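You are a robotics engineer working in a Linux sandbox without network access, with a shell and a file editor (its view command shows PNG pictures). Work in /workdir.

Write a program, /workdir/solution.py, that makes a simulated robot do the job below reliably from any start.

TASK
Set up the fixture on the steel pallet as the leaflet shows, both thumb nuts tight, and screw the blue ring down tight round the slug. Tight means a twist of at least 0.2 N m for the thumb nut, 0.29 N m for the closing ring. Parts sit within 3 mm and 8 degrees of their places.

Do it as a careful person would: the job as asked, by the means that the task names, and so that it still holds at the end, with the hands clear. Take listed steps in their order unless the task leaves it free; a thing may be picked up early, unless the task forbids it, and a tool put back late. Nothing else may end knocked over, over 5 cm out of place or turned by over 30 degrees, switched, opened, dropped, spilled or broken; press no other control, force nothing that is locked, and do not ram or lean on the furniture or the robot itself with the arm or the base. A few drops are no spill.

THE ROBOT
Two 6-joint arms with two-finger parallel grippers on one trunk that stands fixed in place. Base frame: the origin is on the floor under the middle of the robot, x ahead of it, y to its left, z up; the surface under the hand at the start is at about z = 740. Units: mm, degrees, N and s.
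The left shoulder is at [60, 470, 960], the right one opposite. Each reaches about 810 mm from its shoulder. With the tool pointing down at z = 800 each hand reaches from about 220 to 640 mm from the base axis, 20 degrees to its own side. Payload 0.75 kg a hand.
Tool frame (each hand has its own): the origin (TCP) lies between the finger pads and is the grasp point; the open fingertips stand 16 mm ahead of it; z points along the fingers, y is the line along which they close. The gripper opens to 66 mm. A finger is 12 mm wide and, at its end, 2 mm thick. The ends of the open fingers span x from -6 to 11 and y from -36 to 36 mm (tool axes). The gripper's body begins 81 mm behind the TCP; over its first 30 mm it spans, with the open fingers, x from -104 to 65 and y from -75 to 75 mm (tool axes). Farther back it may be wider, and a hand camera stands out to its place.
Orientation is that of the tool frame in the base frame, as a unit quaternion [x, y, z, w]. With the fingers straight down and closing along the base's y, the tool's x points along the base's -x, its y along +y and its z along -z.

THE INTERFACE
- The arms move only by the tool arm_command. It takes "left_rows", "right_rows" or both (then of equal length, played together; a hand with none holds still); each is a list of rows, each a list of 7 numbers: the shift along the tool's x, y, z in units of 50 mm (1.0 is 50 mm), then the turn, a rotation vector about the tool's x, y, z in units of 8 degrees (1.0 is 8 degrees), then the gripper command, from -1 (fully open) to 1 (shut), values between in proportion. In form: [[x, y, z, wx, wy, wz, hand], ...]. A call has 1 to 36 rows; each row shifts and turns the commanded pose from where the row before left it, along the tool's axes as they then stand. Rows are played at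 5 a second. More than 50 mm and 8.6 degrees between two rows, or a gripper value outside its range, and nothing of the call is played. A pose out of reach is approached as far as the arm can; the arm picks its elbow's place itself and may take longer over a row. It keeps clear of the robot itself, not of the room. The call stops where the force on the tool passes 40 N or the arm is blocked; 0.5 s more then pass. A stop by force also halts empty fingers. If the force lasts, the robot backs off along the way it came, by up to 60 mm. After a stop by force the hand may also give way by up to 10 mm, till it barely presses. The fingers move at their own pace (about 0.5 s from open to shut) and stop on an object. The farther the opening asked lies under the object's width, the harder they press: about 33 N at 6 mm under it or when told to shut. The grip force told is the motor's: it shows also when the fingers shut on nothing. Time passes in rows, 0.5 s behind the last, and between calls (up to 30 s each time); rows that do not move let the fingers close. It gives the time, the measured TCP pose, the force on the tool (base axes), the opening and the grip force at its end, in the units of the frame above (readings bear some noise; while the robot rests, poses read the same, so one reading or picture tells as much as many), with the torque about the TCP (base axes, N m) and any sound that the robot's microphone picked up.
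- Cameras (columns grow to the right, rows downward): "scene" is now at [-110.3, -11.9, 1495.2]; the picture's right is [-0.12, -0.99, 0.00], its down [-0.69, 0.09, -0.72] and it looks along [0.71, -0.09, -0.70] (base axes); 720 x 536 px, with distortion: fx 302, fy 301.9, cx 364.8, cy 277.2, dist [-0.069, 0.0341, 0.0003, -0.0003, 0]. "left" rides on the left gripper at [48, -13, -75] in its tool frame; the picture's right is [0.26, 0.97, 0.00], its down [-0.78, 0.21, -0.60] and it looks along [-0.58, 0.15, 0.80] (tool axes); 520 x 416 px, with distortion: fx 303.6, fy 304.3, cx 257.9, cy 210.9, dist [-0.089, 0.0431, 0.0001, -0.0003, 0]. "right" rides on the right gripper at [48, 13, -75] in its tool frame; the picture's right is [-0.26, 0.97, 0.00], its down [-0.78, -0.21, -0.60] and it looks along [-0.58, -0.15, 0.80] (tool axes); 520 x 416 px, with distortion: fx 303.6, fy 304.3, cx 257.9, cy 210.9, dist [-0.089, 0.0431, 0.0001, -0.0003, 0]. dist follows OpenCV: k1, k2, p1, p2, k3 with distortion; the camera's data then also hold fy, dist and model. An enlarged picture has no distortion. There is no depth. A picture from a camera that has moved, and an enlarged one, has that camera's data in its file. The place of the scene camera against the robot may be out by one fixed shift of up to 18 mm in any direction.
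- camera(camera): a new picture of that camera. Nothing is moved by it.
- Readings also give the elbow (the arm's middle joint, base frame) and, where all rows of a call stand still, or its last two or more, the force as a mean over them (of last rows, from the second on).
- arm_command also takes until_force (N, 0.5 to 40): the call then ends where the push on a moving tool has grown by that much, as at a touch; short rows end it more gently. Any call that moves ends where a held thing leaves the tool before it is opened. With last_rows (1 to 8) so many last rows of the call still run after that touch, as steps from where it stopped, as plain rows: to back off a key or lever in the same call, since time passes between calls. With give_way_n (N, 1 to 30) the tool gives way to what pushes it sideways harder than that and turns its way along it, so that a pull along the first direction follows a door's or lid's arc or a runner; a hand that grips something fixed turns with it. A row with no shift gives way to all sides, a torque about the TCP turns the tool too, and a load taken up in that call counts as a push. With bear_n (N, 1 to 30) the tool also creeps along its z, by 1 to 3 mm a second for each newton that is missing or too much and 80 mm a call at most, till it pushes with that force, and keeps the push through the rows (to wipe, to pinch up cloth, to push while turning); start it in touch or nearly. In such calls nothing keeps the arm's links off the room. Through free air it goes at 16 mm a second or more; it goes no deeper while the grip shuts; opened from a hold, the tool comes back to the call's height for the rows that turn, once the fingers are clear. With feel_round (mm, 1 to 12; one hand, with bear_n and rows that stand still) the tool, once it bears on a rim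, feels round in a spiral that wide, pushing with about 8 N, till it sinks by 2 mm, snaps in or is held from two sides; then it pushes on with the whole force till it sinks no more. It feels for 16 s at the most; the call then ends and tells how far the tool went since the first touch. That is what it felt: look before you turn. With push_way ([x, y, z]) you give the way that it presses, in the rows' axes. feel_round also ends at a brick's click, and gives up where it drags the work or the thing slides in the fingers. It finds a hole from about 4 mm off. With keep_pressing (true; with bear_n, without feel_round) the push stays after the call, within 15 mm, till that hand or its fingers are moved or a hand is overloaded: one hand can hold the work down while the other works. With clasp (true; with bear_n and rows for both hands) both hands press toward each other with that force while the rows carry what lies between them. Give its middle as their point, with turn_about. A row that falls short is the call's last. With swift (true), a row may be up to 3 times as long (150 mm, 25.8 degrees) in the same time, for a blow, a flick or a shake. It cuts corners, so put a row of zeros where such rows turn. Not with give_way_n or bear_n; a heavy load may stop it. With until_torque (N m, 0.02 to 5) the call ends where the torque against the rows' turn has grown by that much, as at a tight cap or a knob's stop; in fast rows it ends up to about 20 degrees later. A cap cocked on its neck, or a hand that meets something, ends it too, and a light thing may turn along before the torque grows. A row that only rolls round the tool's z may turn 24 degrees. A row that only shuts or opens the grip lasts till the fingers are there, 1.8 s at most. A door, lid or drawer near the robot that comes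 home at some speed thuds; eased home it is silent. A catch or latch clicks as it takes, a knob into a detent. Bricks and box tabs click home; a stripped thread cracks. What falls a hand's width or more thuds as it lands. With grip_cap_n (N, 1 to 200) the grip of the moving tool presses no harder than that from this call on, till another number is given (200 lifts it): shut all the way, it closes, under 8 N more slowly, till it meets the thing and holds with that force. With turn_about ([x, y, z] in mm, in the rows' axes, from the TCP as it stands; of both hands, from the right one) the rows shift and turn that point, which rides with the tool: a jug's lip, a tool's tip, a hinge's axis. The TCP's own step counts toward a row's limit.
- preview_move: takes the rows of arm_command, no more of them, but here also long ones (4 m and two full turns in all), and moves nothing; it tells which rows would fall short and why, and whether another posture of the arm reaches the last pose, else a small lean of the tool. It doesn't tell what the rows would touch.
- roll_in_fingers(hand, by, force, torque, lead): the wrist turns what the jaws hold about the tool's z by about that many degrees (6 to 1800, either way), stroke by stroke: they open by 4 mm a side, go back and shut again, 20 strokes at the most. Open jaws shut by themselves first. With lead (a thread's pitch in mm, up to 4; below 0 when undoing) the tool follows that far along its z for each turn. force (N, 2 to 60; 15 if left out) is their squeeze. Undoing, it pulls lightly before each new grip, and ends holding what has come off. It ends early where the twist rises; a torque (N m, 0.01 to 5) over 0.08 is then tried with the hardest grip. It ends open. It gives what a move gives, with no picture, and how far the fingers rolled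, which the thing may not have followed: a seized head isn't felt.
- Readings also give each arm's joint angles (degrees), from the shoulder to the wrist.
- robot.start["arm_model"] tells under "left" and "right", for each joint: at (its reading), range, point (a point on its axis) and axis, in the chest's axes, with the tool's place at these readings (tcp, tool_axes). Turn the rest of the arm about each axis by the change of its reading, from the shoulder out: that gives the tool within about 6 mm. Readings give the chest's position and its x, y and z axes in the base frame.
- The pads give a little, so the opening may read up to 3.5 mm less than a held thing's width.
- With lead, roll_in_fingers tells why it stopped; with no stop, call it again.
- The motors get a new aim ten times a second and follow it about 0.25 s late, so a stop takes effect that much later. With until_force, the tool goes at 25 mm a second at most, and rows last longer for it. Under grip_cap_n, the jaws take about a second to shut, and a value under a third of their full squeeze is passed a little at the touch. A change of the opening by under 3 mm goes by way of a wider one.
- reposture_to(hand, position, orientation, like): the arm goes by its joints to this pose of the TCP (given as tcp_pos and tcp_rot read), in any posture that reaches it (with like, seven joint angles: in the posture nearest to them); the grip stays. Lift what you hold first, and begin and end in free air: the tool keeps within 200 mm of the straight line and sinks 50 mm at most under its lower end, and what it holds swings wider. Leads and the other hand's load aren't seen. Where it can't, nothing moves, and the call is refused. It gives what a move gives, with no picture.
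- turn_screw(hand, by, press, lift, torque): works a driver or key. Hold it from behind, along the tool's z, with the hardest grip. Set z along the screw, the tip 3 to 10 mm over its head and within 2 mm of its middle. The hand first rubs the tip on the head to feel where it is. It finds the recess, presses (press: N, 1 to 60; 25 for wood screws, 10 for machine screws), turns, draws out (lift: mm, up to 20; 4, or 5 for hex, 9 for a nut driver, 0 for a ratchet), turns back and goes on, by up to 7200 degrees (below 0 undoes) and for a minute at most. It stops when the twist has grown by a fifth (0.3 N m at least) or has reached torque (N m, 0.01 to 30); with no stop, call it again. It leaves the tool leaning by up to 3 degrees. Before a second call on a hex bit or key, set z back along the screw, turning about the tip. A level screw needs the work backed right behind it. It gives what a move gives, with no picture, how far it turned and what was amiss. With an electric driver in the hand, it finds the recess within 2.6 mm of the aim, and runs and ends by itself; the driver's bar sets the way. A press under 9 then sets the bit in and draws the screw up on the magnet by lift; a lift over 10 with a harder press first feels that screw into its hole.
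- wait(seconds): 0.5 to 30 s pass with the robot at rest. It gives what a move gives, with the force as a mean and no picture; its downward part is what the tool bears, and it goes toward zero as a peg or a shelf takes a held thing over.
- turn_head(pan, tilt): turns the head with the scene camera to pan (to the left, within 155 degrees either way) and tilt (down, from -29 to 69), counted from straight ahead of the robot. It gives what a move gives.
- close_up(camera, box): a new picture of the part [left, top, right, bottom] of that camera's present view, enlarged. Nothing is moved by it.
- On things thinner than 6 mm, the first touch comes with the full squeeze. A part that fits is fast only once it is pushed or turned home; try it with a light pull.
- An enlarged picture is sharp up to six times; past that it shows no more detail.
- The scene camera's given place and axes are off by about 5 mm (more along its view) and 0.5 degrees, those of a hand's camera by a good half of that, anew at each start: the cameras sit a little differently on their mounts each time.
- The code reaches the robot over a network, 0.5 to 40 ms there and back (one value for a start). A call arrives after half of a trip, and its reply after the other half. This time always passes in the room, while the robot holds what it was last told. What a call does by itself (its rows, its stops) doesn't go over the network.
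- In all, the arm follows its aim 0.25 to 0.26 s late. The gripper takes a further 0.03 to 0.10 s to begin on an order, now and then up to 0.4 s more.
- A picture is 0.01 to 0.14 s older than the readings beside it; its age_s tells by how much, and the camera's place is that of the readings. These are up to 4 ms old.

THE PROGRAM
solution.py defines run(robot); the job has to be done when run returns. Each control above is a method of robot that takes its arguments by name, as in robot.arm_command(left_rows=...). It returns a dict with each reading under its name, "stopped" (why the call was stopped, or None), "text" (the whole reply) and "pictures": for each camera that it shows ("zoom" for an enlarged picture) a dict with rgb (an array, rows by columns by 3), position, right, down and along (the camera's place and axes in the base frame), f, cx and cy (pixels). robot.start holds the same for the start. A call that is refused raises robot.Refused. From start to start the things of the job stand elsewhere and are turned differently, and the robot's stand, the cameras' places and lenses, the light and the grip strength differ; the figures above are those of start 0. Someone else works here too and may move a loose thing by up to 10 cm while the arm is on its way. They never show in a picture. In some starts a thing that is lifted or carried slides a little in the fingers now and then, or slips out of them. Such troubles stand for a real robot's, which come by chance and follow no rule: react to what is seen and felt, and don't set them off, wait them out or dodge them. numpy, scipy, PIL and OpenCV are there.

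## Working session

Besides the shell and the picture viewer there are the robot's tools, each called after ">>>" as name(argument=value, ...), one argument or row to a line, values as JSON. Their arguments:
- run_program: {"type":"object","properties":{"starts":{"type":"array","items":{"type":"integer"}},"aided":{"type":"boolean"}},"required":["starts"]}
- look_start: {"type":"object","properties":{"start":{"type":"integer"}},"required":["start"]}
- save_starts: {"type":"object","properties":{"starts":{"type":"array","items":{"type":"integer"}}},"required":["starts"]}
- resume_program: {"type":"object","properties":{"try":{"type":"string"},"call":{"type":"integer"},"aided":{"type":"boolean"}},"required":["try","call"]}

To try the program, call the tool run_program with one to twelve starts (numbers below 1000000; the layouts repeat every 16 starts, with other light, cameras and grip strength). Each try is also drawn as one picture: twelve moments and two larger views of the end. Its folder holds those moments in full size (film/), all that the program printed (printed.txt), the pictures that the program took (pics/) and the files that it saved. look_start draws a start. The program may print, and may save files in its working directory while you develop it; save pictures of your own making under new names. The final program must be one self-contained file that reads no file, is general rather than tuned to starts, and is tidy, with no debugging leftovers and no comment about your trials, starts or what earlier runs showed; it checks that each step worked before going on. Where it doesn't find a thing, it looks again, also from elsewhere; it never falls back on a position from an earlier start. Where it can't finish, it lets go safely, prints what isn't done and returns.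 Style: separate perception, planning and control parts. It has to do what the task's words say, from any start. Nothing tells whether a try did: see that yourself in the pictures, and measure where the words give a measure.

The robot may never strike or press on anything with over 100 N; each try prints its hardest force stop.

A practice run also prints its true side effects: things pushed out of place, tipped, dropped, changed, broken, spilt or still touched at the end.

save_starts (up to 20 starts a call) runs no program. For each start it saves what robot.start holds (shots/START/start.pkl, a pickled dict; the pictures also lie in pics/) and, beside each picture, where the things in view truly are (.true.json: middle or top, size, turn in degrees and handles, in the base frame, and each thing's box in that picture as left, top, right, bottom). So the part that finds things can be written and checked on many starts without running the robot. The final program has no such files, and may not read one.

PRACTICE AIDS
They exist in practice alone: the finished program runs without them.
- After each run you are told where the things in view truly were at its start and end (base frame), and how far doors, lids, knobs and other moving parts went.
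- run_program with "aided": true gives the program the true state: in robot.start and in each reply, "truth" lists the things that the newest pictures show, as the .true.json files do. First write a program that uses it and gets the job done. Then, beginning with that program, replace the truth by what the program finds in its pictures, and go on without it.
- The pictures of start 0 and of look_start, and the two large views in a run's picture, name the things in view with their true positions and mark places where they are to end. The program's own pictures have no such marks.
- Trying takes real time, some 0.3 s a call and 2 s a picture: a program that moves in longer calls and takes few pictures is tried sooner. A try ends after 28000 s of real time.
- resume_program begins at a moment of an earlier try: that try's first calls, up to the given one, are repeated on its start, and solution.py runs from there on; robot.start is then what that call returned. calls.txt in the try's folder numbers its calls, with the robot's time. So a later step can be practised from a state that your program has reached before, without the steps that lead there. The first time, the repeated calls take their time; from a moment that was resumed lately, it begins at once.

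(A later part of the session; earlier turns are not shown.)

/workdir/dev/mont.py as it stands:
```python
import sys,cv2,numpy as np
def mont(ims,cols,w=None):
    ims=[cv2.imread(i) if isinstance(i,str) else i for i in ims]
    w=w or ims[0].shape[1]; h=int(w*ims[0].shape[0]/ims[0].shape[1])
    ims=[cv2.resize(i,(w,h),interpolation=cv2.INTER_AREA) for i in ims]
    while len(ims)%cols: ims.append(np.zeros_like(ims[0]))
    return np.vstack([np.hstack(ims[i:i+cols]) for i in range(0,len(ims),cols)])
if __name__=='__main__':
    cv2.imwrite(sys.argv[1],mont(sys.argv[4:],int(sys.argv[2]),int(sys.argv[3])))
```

```bash
cd /workdir; cat > dev/bev0.py <<'E'
import pickle,glob,sys,cv2,numpy as np
sys.path.insert(0,'/workdir/dev')
from mont import mont
def zooms(s):
    L=pickle.load(open(glob.glob(f'/workdir/runs/00[56]_start{s}/log.pkl')[0],'rb'))
    return [r['pictures']['zoom'] for n,k,r in L if n=='close_up']
def bev(Z,y0):
    X,Y=np.meshgrid(np.arange(760,180,-1.),np.arange(y0+420,y0-380,-1.),indexing='ij')
    P=np.stack([X,Y,np.full_like(X,758)],-1); out=np.zeros(X.shape+(3,),np.uint8)
    for z in Z:
        C=(P-z['position'])@np.array([z['right'],z['down'],z['along']]).T
        u=(C[...,0]/C[...,2]*z['f']+z['cx']).astype(np.float32); v=(C[...,1]/C[...,2]*z['f']+z['cy']).astype(np.float32)
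        m=(u>0)&(v>0)&(u<z['rgb'].shape[1]-1)&(v<z['rgb'].shape[0]-1)
        out[m]=cv2.remap(z['rgb'],u,v,cv2.INTER_LINEAR)[m]
    return out[...,::-1]
Y0=[-50,0,-50,50,50,100,-50,-50,-100,0,0,150,-50,50,50,0]
if __name__=='__main__':
    cv2.imwrite('v/a.png',mont([bev(zooms(s),Y0[s]) for s in (2,3,4,5,7,8,10,12,13)],3,560))
E
python3 dev/bev0.py
```

```text
(no output)
```

View /workdir/v/a.png

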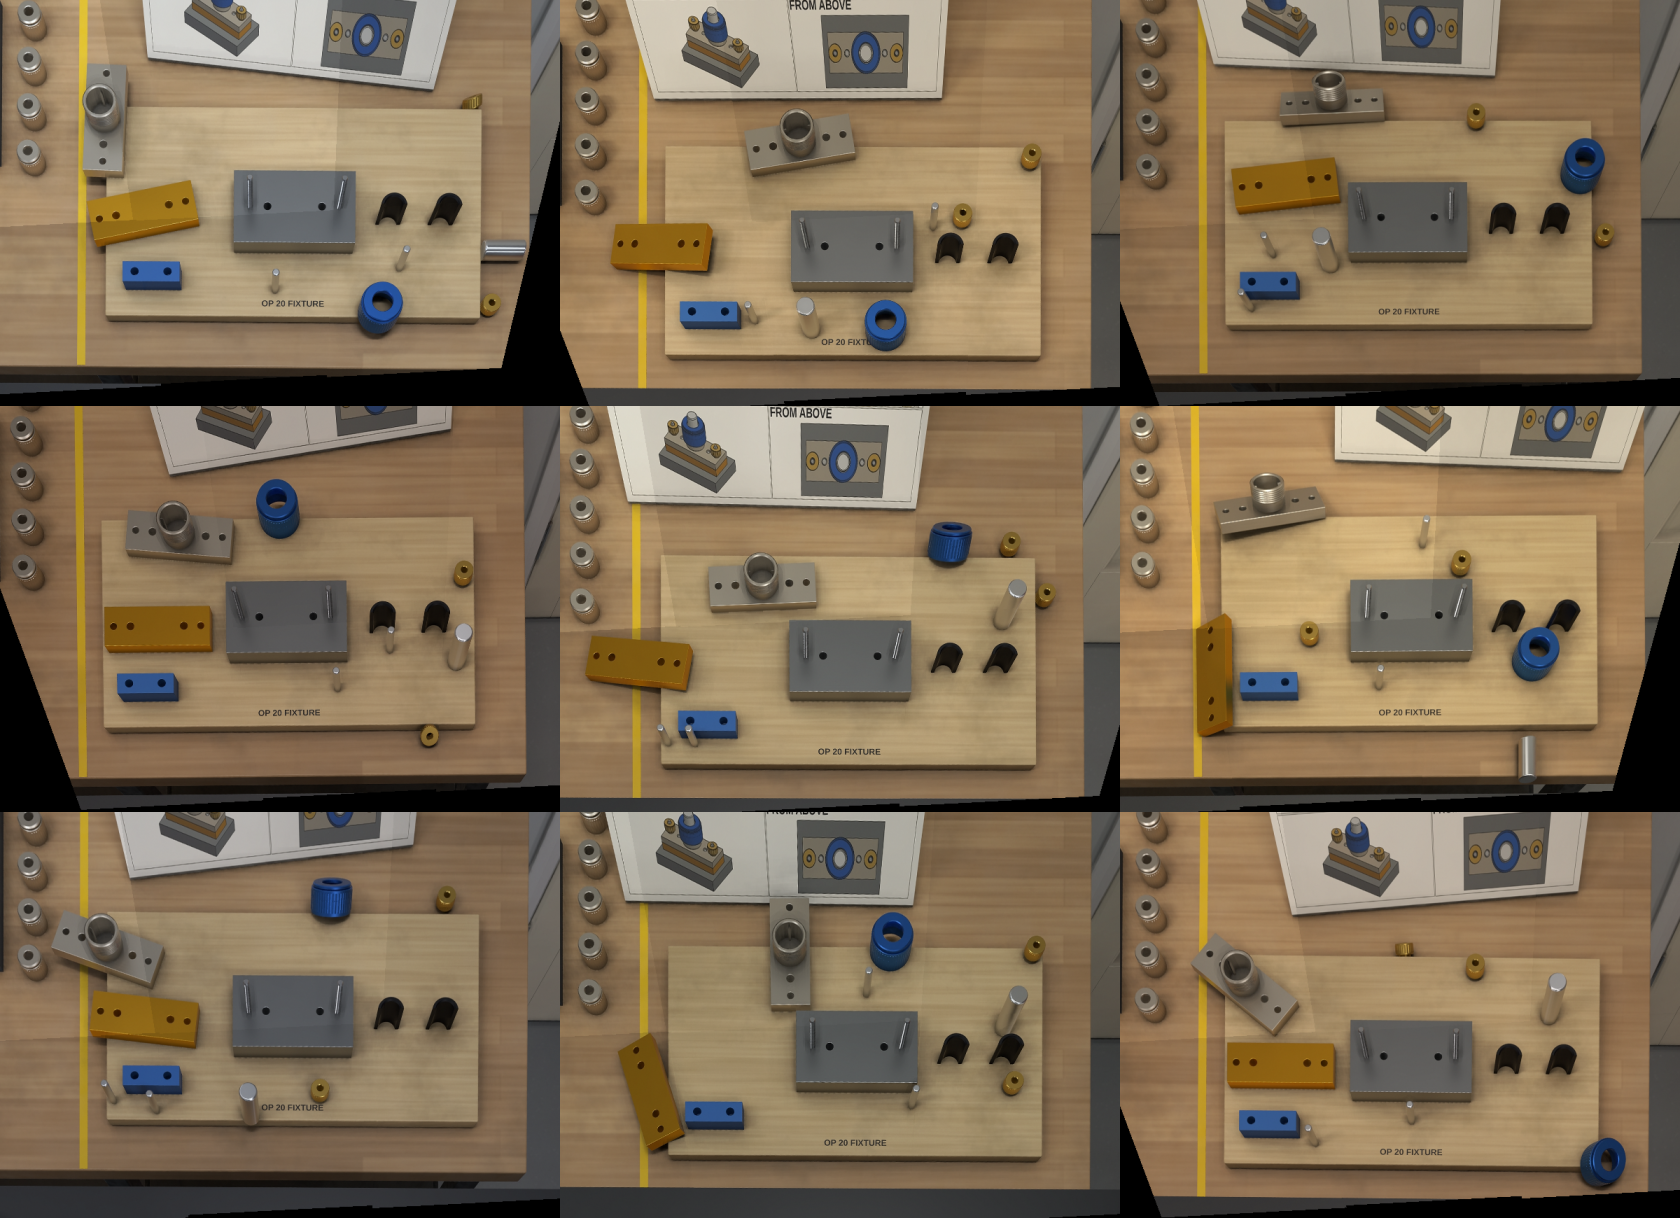

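```bash
mkdir -p /workdir/src; cd /workdir/src; cat > a_geometry.py <<'E'
"""Builds the slug fixture on the steel pallet with two soft arms.

The file has five parts: geometry (poses and part models), perception (fitting the
models to pictures), control (driving the arms), planning (grasps and paths) and the
job itself. Lengths are in mm, angles in degrees unless a name says otherwise.
"""
import itertools

import cv2
import numpy as np
from scipy.spatial import ConvexHull
from scipy.spatial.transform import Rotation

# =====================================================================================
# GEOMETRY
# =====================================================================================

X, Y, Z = np.eye(3)


def unit(v):
    v = np.asarray(v, float)
    return v / np.maximum(np.linalg.norm(v, axis=-1, keepdims=True), 1e-12)


def norm(v):
    return float(np.linalg.norm(v))


def frame(rotation=None, origin=(0, 0, 0)):
    pose = np.eye(4)
    if rotation is not None:
        pose[:3, :3] = rotation
    pose[:3, 3] = origin
    return pose


def shift(x, y=None, z=None):
    return frame(origin=x if y is None else (x, y, z))


def turn(axis, angle, about=(0, 0, 0)):
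    rotation = cv2.Rodrigues(unit(axis) * np.radians(angle))[0]
    return frame(rotation, np.asarray(about) - rotation @ about)


def inverse(pose):
    return frame(pose[:3, :3].T, -pose[:3, :3].T @ pose[:3, 3])


def carry(pose, points):
    return np.asarray(points) @ pose[:3, :3].T + pose[:3, 3]


def screw(twist, about):
    """The motion of a twist (shift, rotation vector in radians) about a point."""
    rotation = cv2.Rodrigues(np.asarray(twist[3:], float))[0]
    return frame(rotation, about + twist[:3] - rotation @ about)


def twist_to(start, end):
    """The twist about the origin of start that takes start to end."""
    rotation = Rotation.from_matrix(end[:3, :3] @ start[:3, :3].T)
    return np.concatenate([end[:3, 3] - start[:3, 3], rotation.as_rotvec()])


def between(start, end, share):
    return screw(share * twist_to(start, end), start[:3, 3]) @ start


def gap(start, end):
    """Distance and angle between two poses."""
    twist = twist_to(start, end)
    return norm(twist[:3]), np.degrees(norm(twist[3:]))


def angle_between(a, b):
    return float(np.degrees(np.arccos(np.clip(unit(a) @ unit(b), -1, 1))))


def swing(a, b, about=(0, 0, 0)):
    """The smallest turn that takes direction a to direction b."""
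    axis = np.cross(a, b)
    if norm(axis) < 1e-9:
        axis = np.cross(a, X if abs(unit(a)[0]) < 0.9 else Y)
    return turn(axis, angle_between(a, b), about)


def bearing(v):
    return float(np.degrees(np.arctan2(v[1], v[0])))


def heading(angle):
    return np.array([np.cos(np.radians(angle)), np.sin(np.radians(angle)), 0.0])


def wrapped(angle, period=360.0):
    return (angle + period / 2) % period - period / 2


def spread(shift_mm, turn_deg):
    """Standard deviations of a twist, from one or three numbers for each half."""
    return np.concatenate([np.broadcast_to(shift_mm, 3), np.radians(np.broadcast_to(turn_deg, 3))])


class Solid:
    """A convex piece, bounded by planes and perhaps by an upright cylinder, perhaps bored."""

    def __init__(self, normals, offsets, bevel=0.4, centre=(0, 0), outer=None, inner=None):
        self.normals, self.offsets = np.array(normals, float), np.array(offsets, float)
        self.bevel, self.centre, self.outer, self.inner = bevel, np.array(centre, float), outer, inner

    def distance(self, points):
        """A lower bound of the distance from the piece, below zero inside."""
        result = (points @ self.normals.T - self.offsets).max(-1)
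        if self.outer:
            radius = np.linalg.norm(points[..., :2] - self.centre, axis=-1)
            result = np.maximum(result, radius - self.outer)
            if self.inner:
                result = np.maximum(result, self.inner - radius)
        return result

    def _within(self, starts, ways, radius):
        rel = starts[:, :2] - self.centre
        a = np.maximum((ways[:, :2] ** 2).sum(1), 1e-9)
        b = (rel * ways[:, :2]).sum(1)
        root = np.sqrt(np.maximum(b * b - a * ((rel ** 2).sum(1) - radius ** 2), 0))
        return (-b - root) / a, (-b + root) / a

    def blocks(self, starts, eye, grow):
        """Which of the points the piece, grown by so much, hides from the eye."""
        ways = eye - starts
        slope = ways @ self.normals.T
        slope[np.abs(slope) < 1e-9] = 1e-9
        hit = (self.offsets + grow - starts @ self.normals.T) / slope
        enter = np.where(slope < 0, hit, 0).max(1).clip(0)
        leave = np.where(slope > 0, hit, 1).min(1).clip(None, 1)
        if self.outer:
            first, last = self._within(starts, ways, self.outer + grow)
            enter, leave = np.maximum(enter, first), np.minimum(leave, last)
        length = leave - enter
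        if self.inner:
            first, last = self._within(starts, ways, self.inner - grow)
            length = length - (np.minimum(leave, last) - np.maximum(enter, first)).clip(0)
        return length > 1e-6


class Shape:
    """A rigid thing: solids that fill it, points on its skin and edges that cameras see.

    An edge point is a row of place, tangent, the normals of its two faces, a weight and a
    flag for hollow edges, which show only where both faces do.
    """

    def __init__(self):
        self.solids, self.barrels = [], []
        self.edges = np.zeros((0, 14))
        self.skin = np.zeros((0, 3))

    @property
    def middle(self):
        return (self.skin.min(0) + self.skin.max(0)) / 2

    @property
    def radius(self):
        return norm(self.skin.max(0) - self.skin.min(0)) / 2

    def _add_edges(self, points, tangents, face_a, face_b, weight, hollow):
        columns = [np.broadcast_to(c, points.shape) for c in (points, tangents, face_a, face_b)]
        extra = np.tile([weight, hollow], (len(points), 1))
        self.edges = np.vstack([self.edges, np.hstack(columns + [extra])])

    def line(self, start, end, face_a, face_b, weight=1.0, step=2.5):
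        start, end = np.array(start, float), np.array(end, float)
        count = int(np.clip(round(norm(end - start) / step), 2, 45))
        shares = (np.arange(count)[:, None] + 0.5) / count
        self._add_edges(start + shares * (end - start), unit(end - start), face_a, face_b, weight, 0)

    def circle(self, radius, z, face_a, face_b, centre=(0, 0), weight=1.0, hollow=0, half_angle=180):
        """A level circle or arc; faces are given by their (outward, upward) normals."""
        count = int(np.clip(round(radius * 1.6), 24, 48) * half_angle / 180)
        angles = np.radians(((np.arange(count) + 0.5) / count * 2 - 1) * half_angle + 90)
        out = np.stack([np.cos(angles), np.sin(angles), np.zeros(count)], 1)
        faces = [unit(out * face[0] + Z * face[1]) for face in (face_a, face_b)]
        self._add_edges(out * radius + (*centre, z), np.cross(Z, out), *faces, weight, hollow)

    def barrel(self, radius, low, high, centre=(0, 0), weight=1.0, half_angle=180):
        """A round wall, whose outline depends on where it is seen from."""
        self.barrels.append((radius, low, high, np.array(centre, float), weight, half_angle))

    def tube(self, outer, low, high, inner=None, centre=(0, 0), bevel=0.4, cut=None):
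        """A round solid; with cut, only its part beyond that y."""
        normals, offsets = [Z, -Z], [high, -low]
        if cut is not None:
            normals, offsets = normals + [-Y], offsets + [-cut]
        self.solids.append(Solid(normals, offsets, bevel, centre, outer, inner))
        levels = np.linspace(low, high, int((high - low) / 5) + 2)
        rings = [(outer, z) for z in levels]
        rings += [(r, z) for r in np.arange(inner or 0.1, outer - 2, 5) for z in (low, high)]
        for radius, z in rings:
            angles = np.linspace(0, 2 * np.pi, max(int(radius * 0.4 + 1) * 4, 8), endpoint=False)
            points = np.stack([np.cos(angles), np.sin(angles), 0 * angles], 1) * radius + (*centre, z)
            if cut is not None:
                points[:, 1] = np.maximum(points[:, 1], cut)
            self.skin = np.vstack([self.skin, points])

    def hull(self, corners, bevel=0.4, step=5.0):
        """A convex solid round the given corners."""
        corners = np.array(corners, float)
        hull = ConvexHull(corners)
        planes = np.unique(hull.equations.round(6), axis=0)
        self.solids.append(Solid(planes[:, :3], -planes[:, 3], bevel))
        skin = [corners]
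        for a, b, c in corners[hull.simplices]:
            count = int(max(norm(b - a), norm(c - a), norm(c - b)) / step) + 1
            i, j = np.triu_indices(count + 1)
            skin.append(a + np.outer(i / count, b - a) + np.outer((count - j) / count, c - a))
        skin = np.vstack(skin)
        keep = np.unique(np.round(skin / step), axis=0, return_index=True)[1]
        self.skin = np.vstack([self.skin, corners, skin[keep]])

    def box(self, low, high, step=5.0):
        self.hull(list(itertools.product(*zip(low, high))), step=step)

    def slab(self, length, width, low, high, foot_weight=0.4, step=5.0):
        """A box on the origin with its edges."""
        half = np.array([length / 2, width / 2, 0])
        self.box(-half + Z * low, half + Z * high, step)
        for side, along in ((X, Y), (Y, -X), (-X, -Y), (-Y, X)):
            start, end = (side - along) * half, (side + along) * half
            self.line(start + Z * high, end + Z * high, Z, side, step=step * 0.8)
            self.line(start + Z * low, end + Z * low, -Z, side, foot_weight, step * 0.8)
            self.line(end + Z * low, end + Z * high, side, along, foot_weight, step * 0.8)

    def outline(self, eye):
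        """Points, tangents and weights of the edges that face an eye given in the shape's frame."""
        to_eye = unit(eye - self.edges[:, :3])
        sees_a = (to_eye * self.edges[:, 6:9]).sum(1) > 0.05
        sees_b = (to_eye * self.edges[:, 9:12]).sum(1) > 0.05
        shown = self.edges[np.where(self.edges[:, 13] > 0, sees_a & sees_b, sees_a | sees_b)]
        rows = [shown[:, [0, 1, 2, 3, 4, 5, 12]]]
        for radius, low, high, centre, weight, half_angle in self.barrels:
            away = eye[:2] - centre
            if norm(away) < radius * 1.05:
                continue
            count = max(int((high - low) / 2), 3)
            levels = low + (np.arange(count) + 0.5) / count * (high - low)
            for sign in (-1, 1):
                angle = bearing(away) + sign * np.degrees(np.arccos(radius / norm(away)))
                if abs(wrapped(angle - 90)) <= half_angle:
                    x, y = centre + radius * heading(angle)[:2]
                    rows.append([[x, y, z, 0, 0, 1, weight] for z in levels])
        rows = np.vstack(rows)
        for solid in self.solids:
            rows = rows[~solid.blocks(rows[:, :3], eye, -solid.bevel)]
        return rows[:, :3], rows[:, 3:6], rows[:, 6]

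    def distance(self, points):
        return np.min([solid.distance(points) for solid in self.solids], axis=0)
E
cat > b_models.py <<'E'


# Sizes of the kit. Each part's origin is the middle of its foot, its z points up.
D = dict(pal_h=20.0, stud_x=62.0, stud_r=4.0, stud_top=69.0, stud_ch=1.4, pin_x=38.0, pal_hole=5.3,
         ris_pin=5.4, ris_stud=4.8, chk_h=12.0, chk_pin=5.4, chk_stud=4.8, boss_r=23.0, boss_top=36.0,
         boss_rim_o=21.8, boss_rim_i=19.7, bore=18.5, boss_neck=22.3,
         pin_ch=1.2, pin_chz=1.2, slug_r=12.5, slug_ch=1.5, slug_chz=1.5,
         nut_r=12.8, nut_top=12.0, nut_h=16.5, nut_csk=5.0, nut_bore=3.6, nut_cskz=1.2, nut_chz=0.8,
         ring_r=29.0, ring_sh=26.0, ring_cap=27.0, ring_top=26.0, ring_csk=15.0, ring_bore=14.0, ring_h=30.0,
         jaw_o=18.0, jaw_i=12.6, jaw_rim=15.0, jaw_cut=1.7, jaw_chz=3.0, jaw_h=38.0,
         blk_l=80.0, blk_w=30.0, blk_h=20.0, blk_x=20.0, blk_r=6.0)
UP, DOWN, OUT, IN = (0, 1), (0, -1), (1, 0), (-1, 0)


def make_rod(radius, length, chamfer, depth):
    shape = Shape()
    shape.tube(radius, 0, length, bevel=chamfer)
    shape.barrel(radius, depth, length - depth, weight=0.7)
    for end, face, sign in ((length, UP, 1), (0, DOWN, -1)):
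        shape.circle(radius - chamfer, end, face, (1, sign))
        shape.circle(radius, end - sign * depth, OUT, (1, sign), weight=0.7)
    return shape


def drill(shape, z, holes):
    for x, radius in holes:
        for sign in (-1, 1):
            shape.circle(radius, z, UP, UP, centre=(sign * x, 0), weight=1.5)


def make_shapes(d):
    d = type('D', (), d)
    s = {name: Shape() for name in ('pallet', 'riser', 'chuck', 'nut', 'ring', 'jaw', 'board', 'block')}
    p = s['pallet']
    p.slab(170, 100, 0, d.pal_h)
    drill(p, d.pal_h, [(d.pin_x, d.pal_hole)])
    for x in (-d.stud_x, d.stud_x):
        p.tube(d.stud_r, d.pal_h, d.stud_top, centre=(x, 0), bevel=1.4)
        p.barrel(d.stud_r, d.pal_h + 1, d.stud_top - 2, (x, 0), 0.6)
        p.circle(d.stud_r - d.stud_ch, d.stud_top, UP, (1, 1), (x, 0), 0.6)
    p = s['riser']
    p.slab(150, 56, 0, 14)
    drill(p, 14, [(d.pin_x, d.ris_pin), (d.stud_x, d.ris_stud)])
    p = s['chuck']
    p.slab(150, 56, 0, d.chk_h)
    drill(p, d.chk_h, [(d.pin_x, d.chk_pin), (d.stud_x, d.chk_stud)])
    p.tube(d.boss_r, d.chk_h, d.boss_top, d.bore, bevel=1.3)
    p.barrel(d.boss_r, d.chk_h + 8, d.boss_top - 2, weight=0.5)
    p.circle(d.boss_rim_o, d.boss_top, UP, (1, 1), weight=0.6)
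    p.circle(d.boss_rim_i, d.boss_top, UP, (-1, 1), weight=0.6)
    p.circle(d.bore, d.boss_top - 1.2, IN, (-1, 1), weight=0.6)
    p.circle(d.boss_neck, d.chk_h, UP, OUT, weight=0.5, hollow=1)
    s['pin'] = make_rod(5, 40, d.pin_ch, d.pin_chz)
    s['slug'] = make_rod(d.slug_r, 58, d.slug_ch, d.slug_chz)
    p = s['nut']
    p.tube(d.nut_r, 0, d.nut_h, d.nut_bore, bevel=1.3)
    p.barrel(d.nut_r, 2, d.nut_h - 2)
    for end, face, sign in ((d.nut_h, UP, 1), (0, DOWN, -1)):
        p.circle(d.nut_top, end, face, (1, sign))
        p.circle(d.nut_csk, end, face, (-1, sign))
        p.circle(d.nut_bore, end - sign * d.nut_cskz, (-1, sign), (-1, sign), weight=0.7)
    p = s['ring']
    p.tube(d.ring_r, 0, d.ring_sh, 23, bevel=1.3)
    p.tube(d.ring_cap, d.ring_sh - 2, d.ring_h, d.ring_bore, bevel=1.3)
    p.barrel(d.ring_r, 2, d.ring_sh - 2)
    p.circle(d.ring_top, d.ring_h, UP, (1, 1))
    p.circle(d.ring_csk, d.ring_h, UP, (-1, 1))
    p.circle(d.ring_bore, d.ring_h - 1, IN, (-1, 1), weight=0.6)
    p.circle(d.ring_r - 0.5, 0.5, OUT, DOWN)
    p = s['jaw']
    p.tube(d.jaw_o, 0, d.jaw_h, d.jaw_i, bevel=0.8, cut=d.jaw_cut)
    p.barrel(d.jaw_o, 1, d.jaw_h - 1, half_angle=84)
    p.circle(d.jaw_o, d.jaw_h, UP, OUT, half_angle=84)
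    p.circle(d.jaw_rim, d.jaw_h, UP, (-1, 1), half_angle=83, weight=0.5)
    p.circle(d.jaw_o, 0, DOWN, OUT, half_angle=84)
    p.circle(d.jaw_i, 0, DOWN, IN, half_angle=82)
    for sign in (-1, 1):
        xo, xi = sign * np.sqrt(d.jaw_o ** 2 - d.jaw_cut ** 2), sign * np.sqrt(d.jaw_i ** 2 - d.jaw_cut ** 2)
        p.line((xo, d.jaw_cut, 1), (xo, d.jaw_cut, d.jaw_h - 1), -Y, sign * X, step=2)
        p.line((xi, d.jaw_cut, 1), (xi, d.jaw_cut, d.jaw_h - 3), -Y, -sign * X, 0.4, step=2)
        p.line((xi, d.jaw_cut, 0), (xo, d.jaw_cut, 0), -Y, -Z, step=1.5)
    s['board'].slab(540, 300, -18, 0, 0.3, step=15)
    p = s['block']
    p.slab(d.blk_l, d.blk_w, 0, d.blk_h)
    drill(p, d.blk_h, [(d.blk_x, d.blk_r)])
    return s


SHAPES = make_shapes(D)
E
cat > c_vision.py <<'E'


# =====================================================================================
# PERCEPTION
# =====================================================================================

class Body:
    """A shape at a pose in the world."""

    def __init__(self, kind, pose, shape=None):
        self.kind, self.pose, self.shape = kind, pose, shape or SHAPES[kind]

    @property
    def middle(self):
        return carry(self.pose, self.shape.middle)

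    @property
    def axis(self):
        return self.pose[:3, 2]

    @property
    def skin(self):
        return carry(self.pose, self.shape.skin)

    def distance(self, points):
        return self.shape.distance(carry(inverse(self.pose), points))

    def at(self, pose):
        return Body(self.kind, pose, self.shape)


class View:
    """An undistorted picture and the pose of its camera."""

    BINS = 12

    def __init__(self, picture):
        self.rgb = np.ascontiguousarray(picture['rgb'])
        self.f, self.centre = picture['f'], np.array([picture['cx'], picture['cy']])
        axes = np.array([picture['right'], picture['down'], picture['along']], float).T
        u, _, vt = np.linalg.svd(axes)
        self.pose = frame(u @ vt, picture['position'])
        self.size = np.array(self.rgb.shape[1::-1])
        self.tone = cv2.GaussianBlur(np.log(self.rgb.astype(np.float32) + 30), (0, 0), 0.8)
        self._maps = {}

    @property
    def eye(self):
        return self.pose[:3, 3]

    def project(self, points):
        local = (points - self.eye) @ self.pose[:3, :3]
        depth = np.maximum(local[..., 2], 1e-3)
        return local[..., :2] / depth[..., None] * self.f + self.centre, depth

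    def rays(self, pixels):
        flat = (np.asarray(pixels, float) - self.centre) / self.f
        return np.concatenate([flat, np.ones(flat.shape[:-1] + (1,))], -1) @ self.pose[:3, :3].T

    def on_level(self, pixels, z):
        rays = self.rays(pixels)
        return self.eye + rays * ((z - self.eye[2]) / rays[..., 2:])

    def contains(self, pixels, margin=3):
        return ((pixels > margin) & (pixels < self.size - 1 - margin)).all(-1)

    def sample(self, image, pixels):
        pixels = np.asarray(pixels, np.float32)
        return cv2.remap(image, pixels, None, cv2.INTER_LINEAR, borderMode=cv2.BORDER_REPLICATE)

    def edge_maps(self, cell):
        """How much like an edge each cell of so many pixels looks, for each direction."""
        if 1 not in self._maps:
            gx, gy = (cv2.Scharr(self.tone, cv2.CV_32F, 1 - k, k, scale=1 / 32) for k in (0, 1))
            xx, xy, yy = (cv2.GaussianBlur((a * b).mean(2), (0, 0), 0.8) for a, b in ((gx, gx), (gx, gy), (gy, gy)))
            sharp = np.sqrt(np.hypot(xx - yy, 2 * xy))
            sharp = (sharp - 0.6 * cv2.GaussianBlur(sharp, (0, 0), 3)).clip(0)
            strength = sharp / (sharp + 0.008)
            way = np.arctan2(2 * xy, xx - yy)
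            self._maps[1] = np.stack([strength * np.cos(way - np.float32(2 * np.pi * k / self.BINS)).clip(0) ** 4
                                      for k in range(self.BINS)])
        if cell not in self._maps:
            kernel = cv2.getStructuringElement(cv2.MORPH_ELLIPSE, (cell // 2 * 2 + 1,) * 2)
            self._maps[cell] = np.stack([cv2.GaussianBlur(cv2.dilate(m, kernel), (0, 0), cell / 3)[::cell, ::cell]
                                         for m in self._maps[1]])
        return self._maps[cell]


class Trace:
    """The edge points of a body that a view should show, with other bodies in the way."""

    def __init__(self, view, body, others=(), margin=3):
        points, tangents, weights = body.shape.outline(carry(inverse(body.pose), view.eye))
        self.view, self.body, self.total = view, body, weights.sum()
        world = carry(body.pose, points)
        pixels, depth = view.project(world)
        keep = np.flatnonzero(view.contains(pixels, margin) & (depth > 15))
        for other in others:
            if other is not body and len(keep):
                keep = keep[~hidden(world[keep], view.eye, other)]
        self.local, self.weights, self.pixels = points[keep], weights[keep], pixels[keep]
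        self.scale = view.f / depth[keep]
        along = view.project(world[keep] + 0.1 * tangents[keep] @ body.pose[:3, :3].T)[0] - self.pixels
        self.normals = unit(along)[:, ::-1] * (1, -1)

    def __len__(self):
        return len(self.weights)

    @property
    def bins(self):
        angles = np.arctan2(self.normals[:, 1], self.normals[:, 0])
        return np.round(angles / np.pi * View.BINS).astype(int) % View.BINS

    def slide(self, reach, cell):
        """Sums of edge likeness for all shifts of up to reach cells across the picture."""
        maps = self.view.edge_maps(cell)
        maps = np.pad(maps, ((0, 0), (reach, reach), (reach, reach)), constant_values=0.15)
        sums = np.zeros((2 * reach + 1,) * 2, np.float32)
        cells = np.round(self.pixels / cell).astype(int).clip(0, np.array(maps.shape[:0:-1]) - 2 * reach - 1)
        for (u, v), k, weight in zip(cells, self.bins, self.weights):
            sums += weight * maps[k, v:v + 2 * reach + 1, u:u + 2 * reach + 1]
        return sums

    def match(self, reach_mm, reach_px):
        """Finds for each point the likeliest sharp edge across it."""
        reach = np.minimum(reach_px + reach_mm * self.scale, 40)
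        steps = np.arange(-int(reach.max()) - 4, int(reach.max()) + 5)
        across = self.pixels[:, None] + steps[:, None] * self.normals[:, None]
        along = self.normals[:, None, ::-1] * (1.2, -1.2)
        tone = sum(self.view.sample(self.view.tone, across + k * along) for k in (-1, 0, 1)) / 3
        slope = np.sqrt(((tone[:, 2:] - tone[:, :-2]) ** 2).mean(2)) / 2
        before, here, after = slope[:, 2:-4], slope[:, 3:-3], slope[:, 4:-2]
        sharp = here - 0.7 * np.minimum(slope[:, :-6], slope[:, 6:])
        strength = (sharp / (sharp.clip(0) + 0.012)).clip(0) * ((here >= before) & (here > after))
        steps = steps[4:-4]
        merit = strength * np.exp(-(steps / reach[:, None]) ** 2) * (np.abs(steps) <= reach[:, None])
        rows, best = np.arange(len(self)), merit.argmax(1)
        a, b, c = before[rows, best], here[rows, best], after[rows, best]
        self.offsets = steps[best] + (0.5 * (c - a) / np.maximum(2 * b - a - c, 1e-9)).clip(-0.5, 0.5)
        self.strength = np.where(merit[rows, best] > 0, strength[rows, best], 0)
        self.found = self.pixels + self.offsets[:, None] * self.normals
        return self

    def support(self):
        """The weight of the points that lie on an edge of the picture."""
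        if not len(self):
            return 0.0
        self.match(0.25, 1.2)
        close = np.exp(-(self.offsets / (0.9 + 0.22 * self.scale)) ** 2)
        return float((self.weights * close * ((self.strength - 0.12) / 0.3).clip(0, 1)).sum())


def hidden(points, eye, body):
    ways = unit(eye - points)
    rel = body.middle - points
    beside = np.linalg.norm(rel - ways * (rel * ways).sum(1, keepdims=True).clip(0), axis=1)
    result = np.zeros(len(points), bool)
    near = np.flatnonzero(beside < body.shape.radius)
    if len(near):
        back = inverse(body.pose)
        starts, eye = carry(back, points[near] + 2.5 * ways[near]), carry(back, eye)
        result[near] = np.any([solid.blocks(starts, eye, 0.3) for solid in body.shape.solids], axis=0)
    return result


class Freedom:
    """Bodies and views that may move together in a fit, and how far that is expected."""

    def __init__(self, members, about, sigma, axes=None):
        self.members, self.about = list(members), np.array(about, float)
        self.twist = np.zeros(6)
        basis = np.kron(np.eye(2), np.eye(3) if axes is None else axes)
        self.information = basis @ np.diag(1 / np.asarray(sigma) ** 2) @ basis.T
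        self.covariance = np.linalg.inv(self.information)

    def holds(self, member):
        return any(member is m for m in self.members)

    def move(self, twist):
        motion = screw(twist, self.about)
        for member in self.members:
            member.pose = motion @ member.pose
        self.about = self.about + twist[:3]
        self.twist += twist


FINE = ((0.7, 2.0), (0.4, 1.5), (0.3, 1.2))
WIDE = ((2.0, 4.0), (1.2, 3.0)) + FINE


def fit(views, bodies, freedoms, others=(), rounds=WIDE):
    """Moves the freedoms until the bodies' edges lie on those of the views."""
    prior = np.zeros((6 * len(freedoms),) * 2)
    for i, freedom in enumerate(freedoms):
        prior[6 * i:6 * i + 6, 6 * i:6 * i + 6] = freedom.information
    normal = prior
    for reach_mm, reach_px in rounds:
        traces = [Trace(view, body, others) for view in views for body in bodies
                  if any(f.holds(view) != f.holds(body) for f in freedoms)]
        traces = [trace.match(reach_mm, reach_px) for trace in traces if len(trace) > 3]
        for width in (0.8, 0.5, 0.35):
            normal, pull = prior.copy(), -prior @ np.concatenate([f.twist for f in freedoms])
            for trace in traces:
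                view, points = trace.view, carry(trace.body.pose, trace.local)
                pixels, depth = view.project(points)
                misses = ((trace.found - pixels) * trace.normals).sum(1)
                slant = (trace.normals * (pixels - view.centre)).sum(1, keepdims=True)
                push = np.hstack([trace.normals * view.f, -slant]) / depth[:, None] @ view.pose[:3, :3].T
                rows = np.hstack([(f.holds(trace.body) - f.holds(view))
                                  * np.hstack([push, np.cross(points - f.about, push)]) for f in freedoms])
                tolerance = width * (reach_px + reach_mm * trace.scale)
                weights = trace.weights * trace.strength / (1 + (misses / tolerance) ** 2) ** 2
                weights = weights / (0.8 + 0.3 * trace.scale) ** 2
                normal += rows.T @ (rows * weights[:, None])
                pull += rows.T @ (weights * misses)
            step = np.linalg.solve(normal, pull)
            for i, freedom in enumerate(freedoms):
                freedom.move(step[6 * i:6 * i + 6])
    covariance = np.linalg.inv(normal)
    for i, freedom in enumerate(freedoms):
        freedom.covariance = covariance[6 * i:6 * i + 6, 6 * i:6 * i + 6]


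def agreement(views, body, others=()):
    """The share of a body's visible edges that the views confirm, and the share that is visible."""
    traces = [Trace(view, body, others) for view in views]
    shown = sum(trace.weights.sum() for trace in traces)
    visible = max(trace.weights.sum() / max(trace.total, 1) for trace in traces)
    return sum(trace.support() for trace in traces) / max(shown, 8), visible


def best_shifts(view, bodies, others, reach_mm, count=1, cell_mm=1.0):
    """The shifts across the view that best lay the bodies' edges on the picture's."""
    traces = [t for t in (Trace(view, body, others) for body in bodies) if len(t)]
    if not traces:
        return []
    scale = np.median(np.concatenate([trace.scale for trace in traces]))
    cell = int(np.clip(round(scale * cell_mm), 2, 8))
    reach = int(reach_mm * scale / cell) + 1
    sums = sum(trace.slide(reach, cell) for trace in traces)
    sums = sums / max(sum(trace.weights.sum() for trace in traces), 20)
    rows, columns = np.nonzero(sums >= cv2.dilate(sums, np.ones((5, 5))))
    middle = np.mean(np.vstack([trace.pixels for trace in traces]), 0)
    result = []
    for i in np.argsort(-sums[rows, columns])[:count]:
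        rays = view.rays([middle, middle + cell * np.array([columns[i] - reach, rows[i] - reach])])
        result.append((float(sums[rows[i], columns[i]]), (unit(rays[1]) * norm(rays[0]) - rays[0]) * view.f / scale))
    return result
E
cat > ../dev/lib.py <<'E'
import glob,sys,pickle,json,time
sys.path.insert(0,'/workdir/dev')
for _f in sorted(glob.glob('/workdir/src/[a-z]_*.py')):
    exec(compile(open(_f).read(),_f,'exec'))
from mont import mont
np.set_printoptions(precision=2,suppress=True,linewidth=170)
def undist(p):
    if 'dist' not in p: return p
    K=np.array([[p['f'],0,p['cx']],[0,p['fy'],p['cy']],[0,0,1]]); K2=K.copy(); K2[1,1]=p['f']
    return dict(p,rgb=cv2.undistort(p['rgb'],K,np.array(p['dist']),None,K2))
def draw(view,bodies,others=None,k=1,img=None,col=None):
    im=cv2.resize(view.rgb[...,::-1],None,fx=k,fy=k,interpolation=cv2.INTER_CUBIC) if img is None else img
    for b in bodies:
        t=Trace(view,b,bodies if others is None else others)
        if not len(t): continue
        t.match(0.3,1.2)
        for p,s,o in zip(t.pixels,t.strength,t.offsets):
            cv2.circle(im,tuple(int(x) for x in ((p+.5)*k-.5)*16),16,col or ((0,255,0) if s>0.25 else (0,0,255)),-1,cv2.LINE_AA,4)
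    return im
def loadlog(run): return pickle.load(open(glob.glob(f'/workdir/runs/{run}*/log.pkl')[0],'rb'))
def readpose(r,h): return frame(Rotation.from_quat(r[h+'_tcp_rot']).as_matrix(),r[h+'_tcp_pos'])
def truth(s):
    th={}
    for c in ['scene','left','right']:
        for t in json.load(open(f'/workdir/shots/{s%16}/pics/000_{c}.true.json'))['things']: th[(t['name'],tuple(t['centre']))]=t
    return list(th.values())
def survey_views(s):
    L=pickle.load(open(glob.glob(f'/workdir/runs/00[56]_start{s}/log.pkl')[0],'rb'))
    return [View(r['pictures']['zoom']) for n,k,r in L if n=='close_up']
E
cd ..; cat > dev/t1.py <<'E'
from lib import *
L=loadlog('004')
ims=[]
for n,k,r in L:
    if n=='camera':
        v=View(undist(r['pictures']['right'])); T0=v.pose.copy()
        pal=Body('pallet',shift(400,-50,758)@turn(Z,-90)); board=Body('board',shift(410,-50,758)@turn(Z,-90))
        best=None
        for roll in (-4,-2,0,2,4):
          for dz in (-12,0,12):
            v.pose=T0@turn(Z,roll)@shift(0,0,dz)
            for sc,d in best_shifts(v,[pal],[],35,cell_mm=2):
                if best is None or sc>best[0]: best=(sc,shift(-d)@v.pose)
        v.pose=best[1]
        f=Freedom([v],pal.middle,spread(10,4)); fit([v],[pal],[f],rounds=((3,4),)*2+WIDE)
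        tcp=readpose(r['last'],'right'); true=v.pose@inverse(T0)@tcp
        tw=twist_to(tcp,true)
        print(round(best[0],2),np.array(agreement([v],pal)),tw[:3],np.degrees(tw[3:]),r['last']['right_joint angles'])
        ims.append(draw(v,[pal]))
cv2.imwrite('/workdir/v/a.png',mont(ims[:6],3))
E
cd dev; time python3 t1.py
```

```text
0.59 [0.72 1.  ] [ 2.43 -5.87 -0.47] [-2.02  0.22 -0.44] [54.3, 28.5, 0.0, 85.7, 0.0, 67.3, 9.3]
0.64 [0.8 1. ] [ 1.81 -5.51 -0.5 ] [-2.08  0.03 -0.36] [47.1, 28.1, 0.0, 85.8, -0.3, 67.1, -42.5]
0.54 [0.71 1.  ] [ 1.53 -6.17 -0.26] [-1.87  0.16 -0.25] [59.4, 35.3, 0.0, 71.0, -0.4, 73.5, 59.4]
0.57 [0.66 1.  ] [ 2.99 -6.6  -5.49] [-1.2  -0.2   0.16] [57.2, 17.4, 0.0, 113.8, -8.6, 31.0, 19.0]
0.55 [0.79 1.  ] [ 2.72 -5.34  0.86] [-2.21 -0.04 -0.57] [52.9, 50.1, 0.0, 42.1, 2.4, 107.0, 8.3]
0.63 [0.73 1.  ] [ 3.   -3.65 -0.29] [-2.23  0.5  -0.33] [42.7, 39.0, 0.0, 67.7, -0.5, 75.0, -92.0]
0.6 [0.72 1.  ] [ 0.86 -4.75 -0.89] [-1.76 -0.02 -0.54] [58.7, 52.3, 0.0, 39.7, -0.2, 87.7, 103.5]
0.71 [0.85 1.  ] [ 3.31 -4.83  0.11] [-2.23  0.18 -0.69] [57.3, 16.4, 0.0, 91.6, -0.2, 73.2, 12.4]
real	0m1.248s
user	0m1.308s
sys	0m0.067s
```

View /workdir/v/a.png

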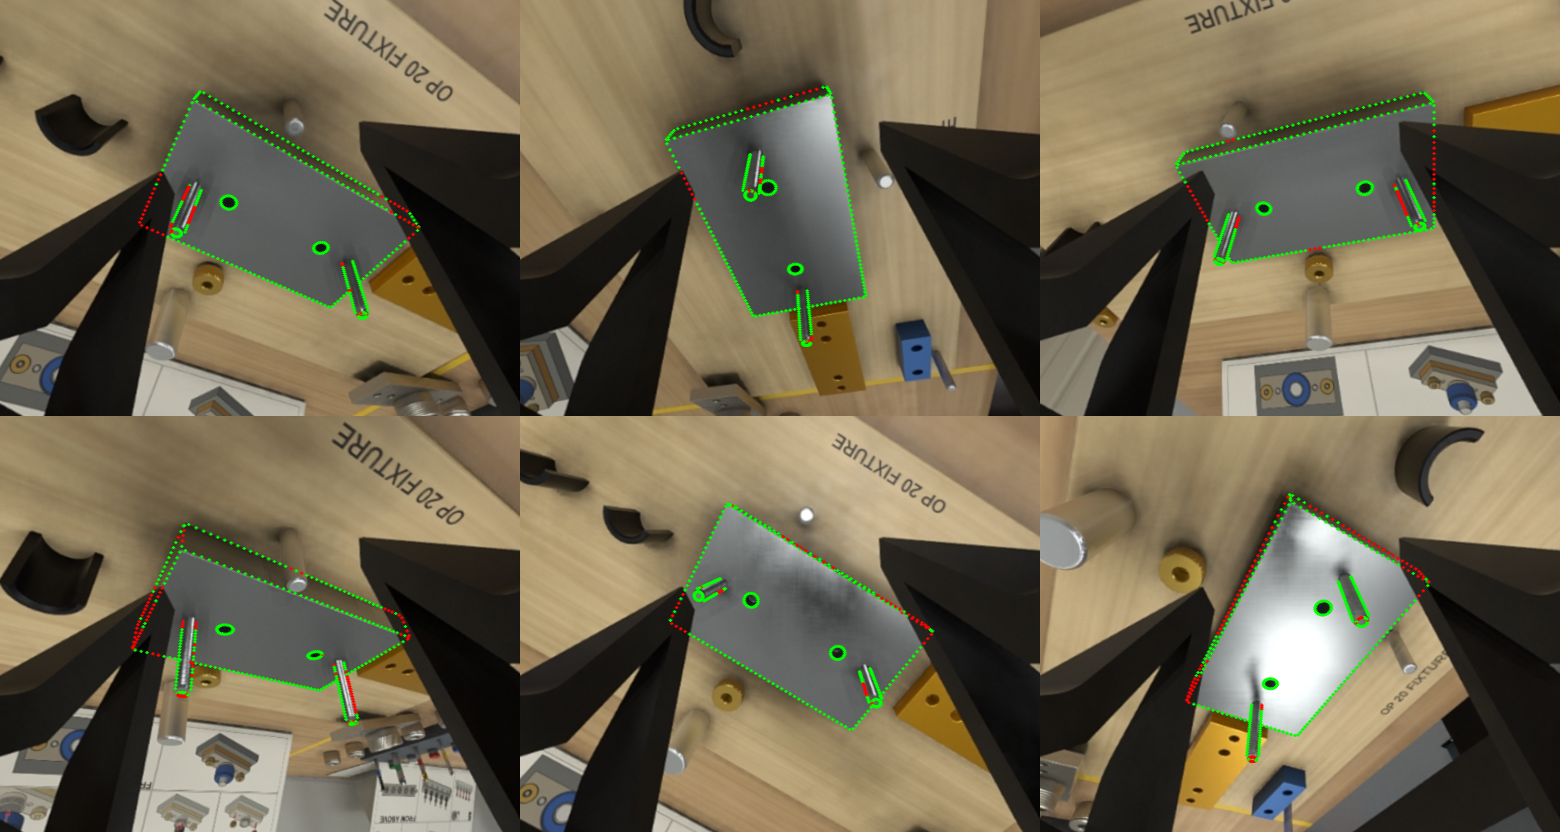

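```bash
cd /workdir/src; cat > f_kinematics.py <<'E'


# =====================================================================================
# CONTROL
# =====================================================================================

class Chain:
    """Kinematics of one arm: waist, shoulder, elbow, forearm roll, wrist pitch, wrist roll."""

    def __init__(self, model, chest):
        points = np.array(model['point']) + chest
        self.shoulder, elbow, wrist = points[1], points[3], points[5]
        self.lengths = norm(elbow - self.shoulder), norm(wrist - elbow), norm(model['tcp'] + chest - wrist)
        hand = np.sign(model['axis'][0][2])
        crook = angle_between(elbow - self.shoulder, wrist - elbow) - model['at'][3]
        self.signs = np.array([hand, 1, 1, hand, 1, hand])
        self.zeros = np.array([0, -crook, crook, 0, 0, 0])
        self.limits = np.sort([self.from_reading(end) for end in np.array(model['range']).T], axis=0)

    def from_reading(self, angles):
        return np.delete(angles, 2) * self.signs + self.zeros

    def links(self, q):
        upper, fore, hand = self.lengths
        steps = ((self.shoulder, Z), (0 * Z, Y), (upper * Z, Y), (fore * Z, Z), (0 * Z, Y), (0 * Z, Z))
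        poses = [np.eye(4)]
        for (offset, axis), angle in zip(steps, q):
            poses.append(poses[-1] @ shift(offset) @ turn(axis, angle))
        return poses[1:] + [poses[-1] @ shift(hand * Z)]

    def forward(self, q):
        return self.links(q)[-1]

    def jacobian(self, q):
        """The tool's twist for a degree of each joint."""
        links = self.links(q)
        axes = np.array([link[:3, k] for link, k in zip(links, (2, 1, 1, 2, 1, 2))])
        levers = links[-1][:3, 3] - np.array([link[:3, 3] for link in links[:6]])
        return np.radians(np.hstack([np.cross(axes, levers), axes]).T)

    def slack(self, pose):
        """How much farther the wrist could go from the shoulder."""
        upper, fore, hand = self.lengths
        return upper + fore - norm(pose[:3, 3] - hand * pose[:3, 2] - self.shoulder)

    def solve(self, pose):
        """Joint angles of a pose; one out of reach gets a straight elbow."""
        upper, fore, hand = self.lengths
        wrist = pose[:3, 3] - hand * pose[:3, 2] - self.shoulder
        bend = np.arccos(np.clip((wrist @ wrist - upper ** 2 - fore ** 2) / (2 * upper * fore), -1, 1))
        lift = np.arctan2(norm(wrist[:2]), wrist[2]) - np.arctan2(fore * np.sin(bend), upper + fore * np.cos(bend))
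        waist = bearing(wrist)
        rest = (turn(Z, waist) @ turn(Y, np.degrees(lift + bend)))[:3, :3].T @ pose[:3, :3]
        return np.array([waist, np.degrees(lift), np.degrees(bend), bearing(rest[:2, 2]),
                         np.degrees(np.arccos(np.clip(rest[2, 2], -1, 1))), bearing((-rest[2, 0], rest[2, 1]))])
E
cd ../dev; cat > t2.py <<'E'
from lib import *
L=loadlog('004'); st=L[0][2]
C={h:Chain(st['arm_model'][h],np.array([0,0,960.])) for h in ('left','right')}
for h,c in C.items(): print(c.lengths,c.zeros,c.limits,c.solve(readpose(st,h))-c.from_reading(st[h+'_joint angles']))
cmd={h:readpose(st,h) for h in C}
prev={h:C[h].solve(cmd[h]) for h in C}
i=0
for n,k,r in L[1:]:
    if n!='arm_command': continue
    for h in C:
        if h+'_rows' in k:
            for row in k[h+'_rows']: cmd[h]=cmd[h]@frame(Rotation.from_rotvec(np.radians(np.array(row[3:6])*8)).as_matrix(),np.array(row[:3])*50)
            qc=C[h].solve(cmd[h]); q=C[h].solve(readpose(r,h)); i+=1
            if i>41 or i<3: print(h[0],qc.round(0),'d',(qc-prev[h]).round(0),'e',q-qc); 
            prev[h]=qc
E
python3 t2.py
```

```text
(305.8394676950639, 299.99389993798206, 199.8146641265352) [  0.    11.24 -11.24   0.     0.     0.  ] [[-175.    -92.76   -9.24 -175.   -105.   -175.  ]
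 [ 175.     81.24  166.76  175.    126.    175.  ]] [ 0.   -0.15  0.13  0.01 -0.14  0.01]
(305.86992333343267, 300.04333020415567, 199.71146687158458) [  0.   11.2 -11.2   0.    0.    0. ] [[-175.   -92.8   -9.2 -175.  -105.  -175. ]
 [ 175.    81.2  166.8  175.   126.   175. ]] [ 0.07  0.07  0.   -0.13 -0.02  0.06]
l [-14.   1. 102.  -0.  77. -14.] d [ 40. -34.  50.   0. -17.  40.] e [-0.14  1.05 -0.55 -0.48  0.44  0.08]
r [51. 45. 60. -0. 75.  6.] d [  9.  21. -10.   0. -12. -36.] e [-0.05 -0.79  0.62 -0.1   0.22  0.57]
r [51. 45. 60. -0. 75.  6.] d [ 0. -0. -0.  0.  0.  0.] e [ 0.04  0.51 -0.11 -0.04  0.    0.02]
r [54. 38. 75. -0. 67.  9.] d [ 4. -7. 15. -0. -8.  4.] e [-0.17  1.73 -0.73 -0.02  0.5  -0.2 ]
r [ 47.  39.  74.  -0.  67. -43.] d [ -8.   1.  -1.   0.   0. -53.] e [ 0.33  0.74  0.43 -0.2  -0.13  0.73]
r [59. 47. 60. -0. 73. 59.] d [ 13.   8. -15.  -0.   6. 103.] e [-0.01 -0.48  0.2  -0.41  0.05  0.11]
r [ 57.  27. 103.  -8.  30.  18.] d [ -2. -20.  44.  -8. -43. -41.] e [ 0.19  1.45 -0.74 -0.47  0.71  0.63]
r [ 53.  62.  30.   3. 108.   8.] d [ -4.  35. -74.  11.  78. -10.] e [ 0.22 -1.04  1.28 -0.37 -0.86  0.18]
r [ 42.  48.  57.  -0.  74. -93.] d [ -10.  -14.   27.   -3.  -33. -101.] e [ 0.22  1.82 -0.65 -0.42  0.54  0.51]
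r [ 59.  64.  29.  -0.  87. 104.] d [ 16.  15. -28.  -0.  13. 196.] e [-0.02 -0.09 -0.43 -0.3   0.25 -0.24]
r [57. 26. 81. -0. 73. 12.] d [ -2. -38.  52.   0. -15. -92.] e [ 0.18  1.61 -0.65 -0.14  0.25  0.3 ]
r [48. 36. 84. -0. 60.  3.] d [ -9.  10.   3.   0. -13.  -9.] e [ 0.18 -0.81 -0.41 -0.11  0.5   0.21]
r [46. 34. 92. -0. 54. 46.] d [-3. -1.  7.  0. -6. 42.] e [ 0.16  0.8  -0.56  0.01  0.25 -0.3 ]
r [ 36.  32.  95.  -0.  53. -54.] d [ -10.   -2.    3.    0.   -1. -100.] e [ 0.33  1.29 -0.52 -0.06  0.27  0.53]
r [37. 47. 66. 15. 88. 34.] d [  1.  15. -29.  15.  35.  88.] e [ 0.27 -0.56  0.22 -0.21 -0.15 -0.25]
r [ 21.  25. 108.   0.  47.   1.] d [-16. -22.  42. -15. -41. -33.] e [ 0.34  1.46 -0.82  0.66  0.66 -0.03]
r [16. 39. 88.  0. 53. -4.] d [ -5.  14. -20.   0.   6.  -5.] e [ 0.24 -0.72  0.55  0.68 -0.12 -0.21]
r [41. 56. 45.  0. 79.  1.] d [ 25.  17. -43.  -0.  26.   5.] e [-0.23 -0.61  0.53  0.35 -0.3  -0.18]
r [59. 33. 90. -0. 57. 19.] d [ 18. -23.  45.  -0. -22.  18.] e [-0.29  1.55 -0.82  0.05  0.42 -0.45]
r [ 14.   1. 102.   0.  77.  14.] d [-46. -32.  11.   0.  20.  -6.] e [ 0.09  1.01  0.37  0.53 -0.2  -0.38]
l [-52.  30.  90.   0.  60. -32.] d [-39.  29. -12.   0. -18. -19.] e [ 0.17 -0.79  0.18  0.08  0.37 -0.05]
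l [-44.  52.  52. -10.  99. -24.] d [  8.  22. -38. -10.  40.   8.] e [-0.18 -0.8   0.44  0.18 -0.38 -0.16]
l [-30.  38.  76.   0.  66. -10.] d [ 14. -14.  24.  10. -34.  14.] e [-0.37  1.79 -1.02 -0.43  0.92 -0.15]
l [-28.  78.   0.  -4. 126. -10.] d [  2.  40. -76.  -4.  61.   1.] e [-0.19 -6.49 12.46  0.11 -7.15  0.67]
```

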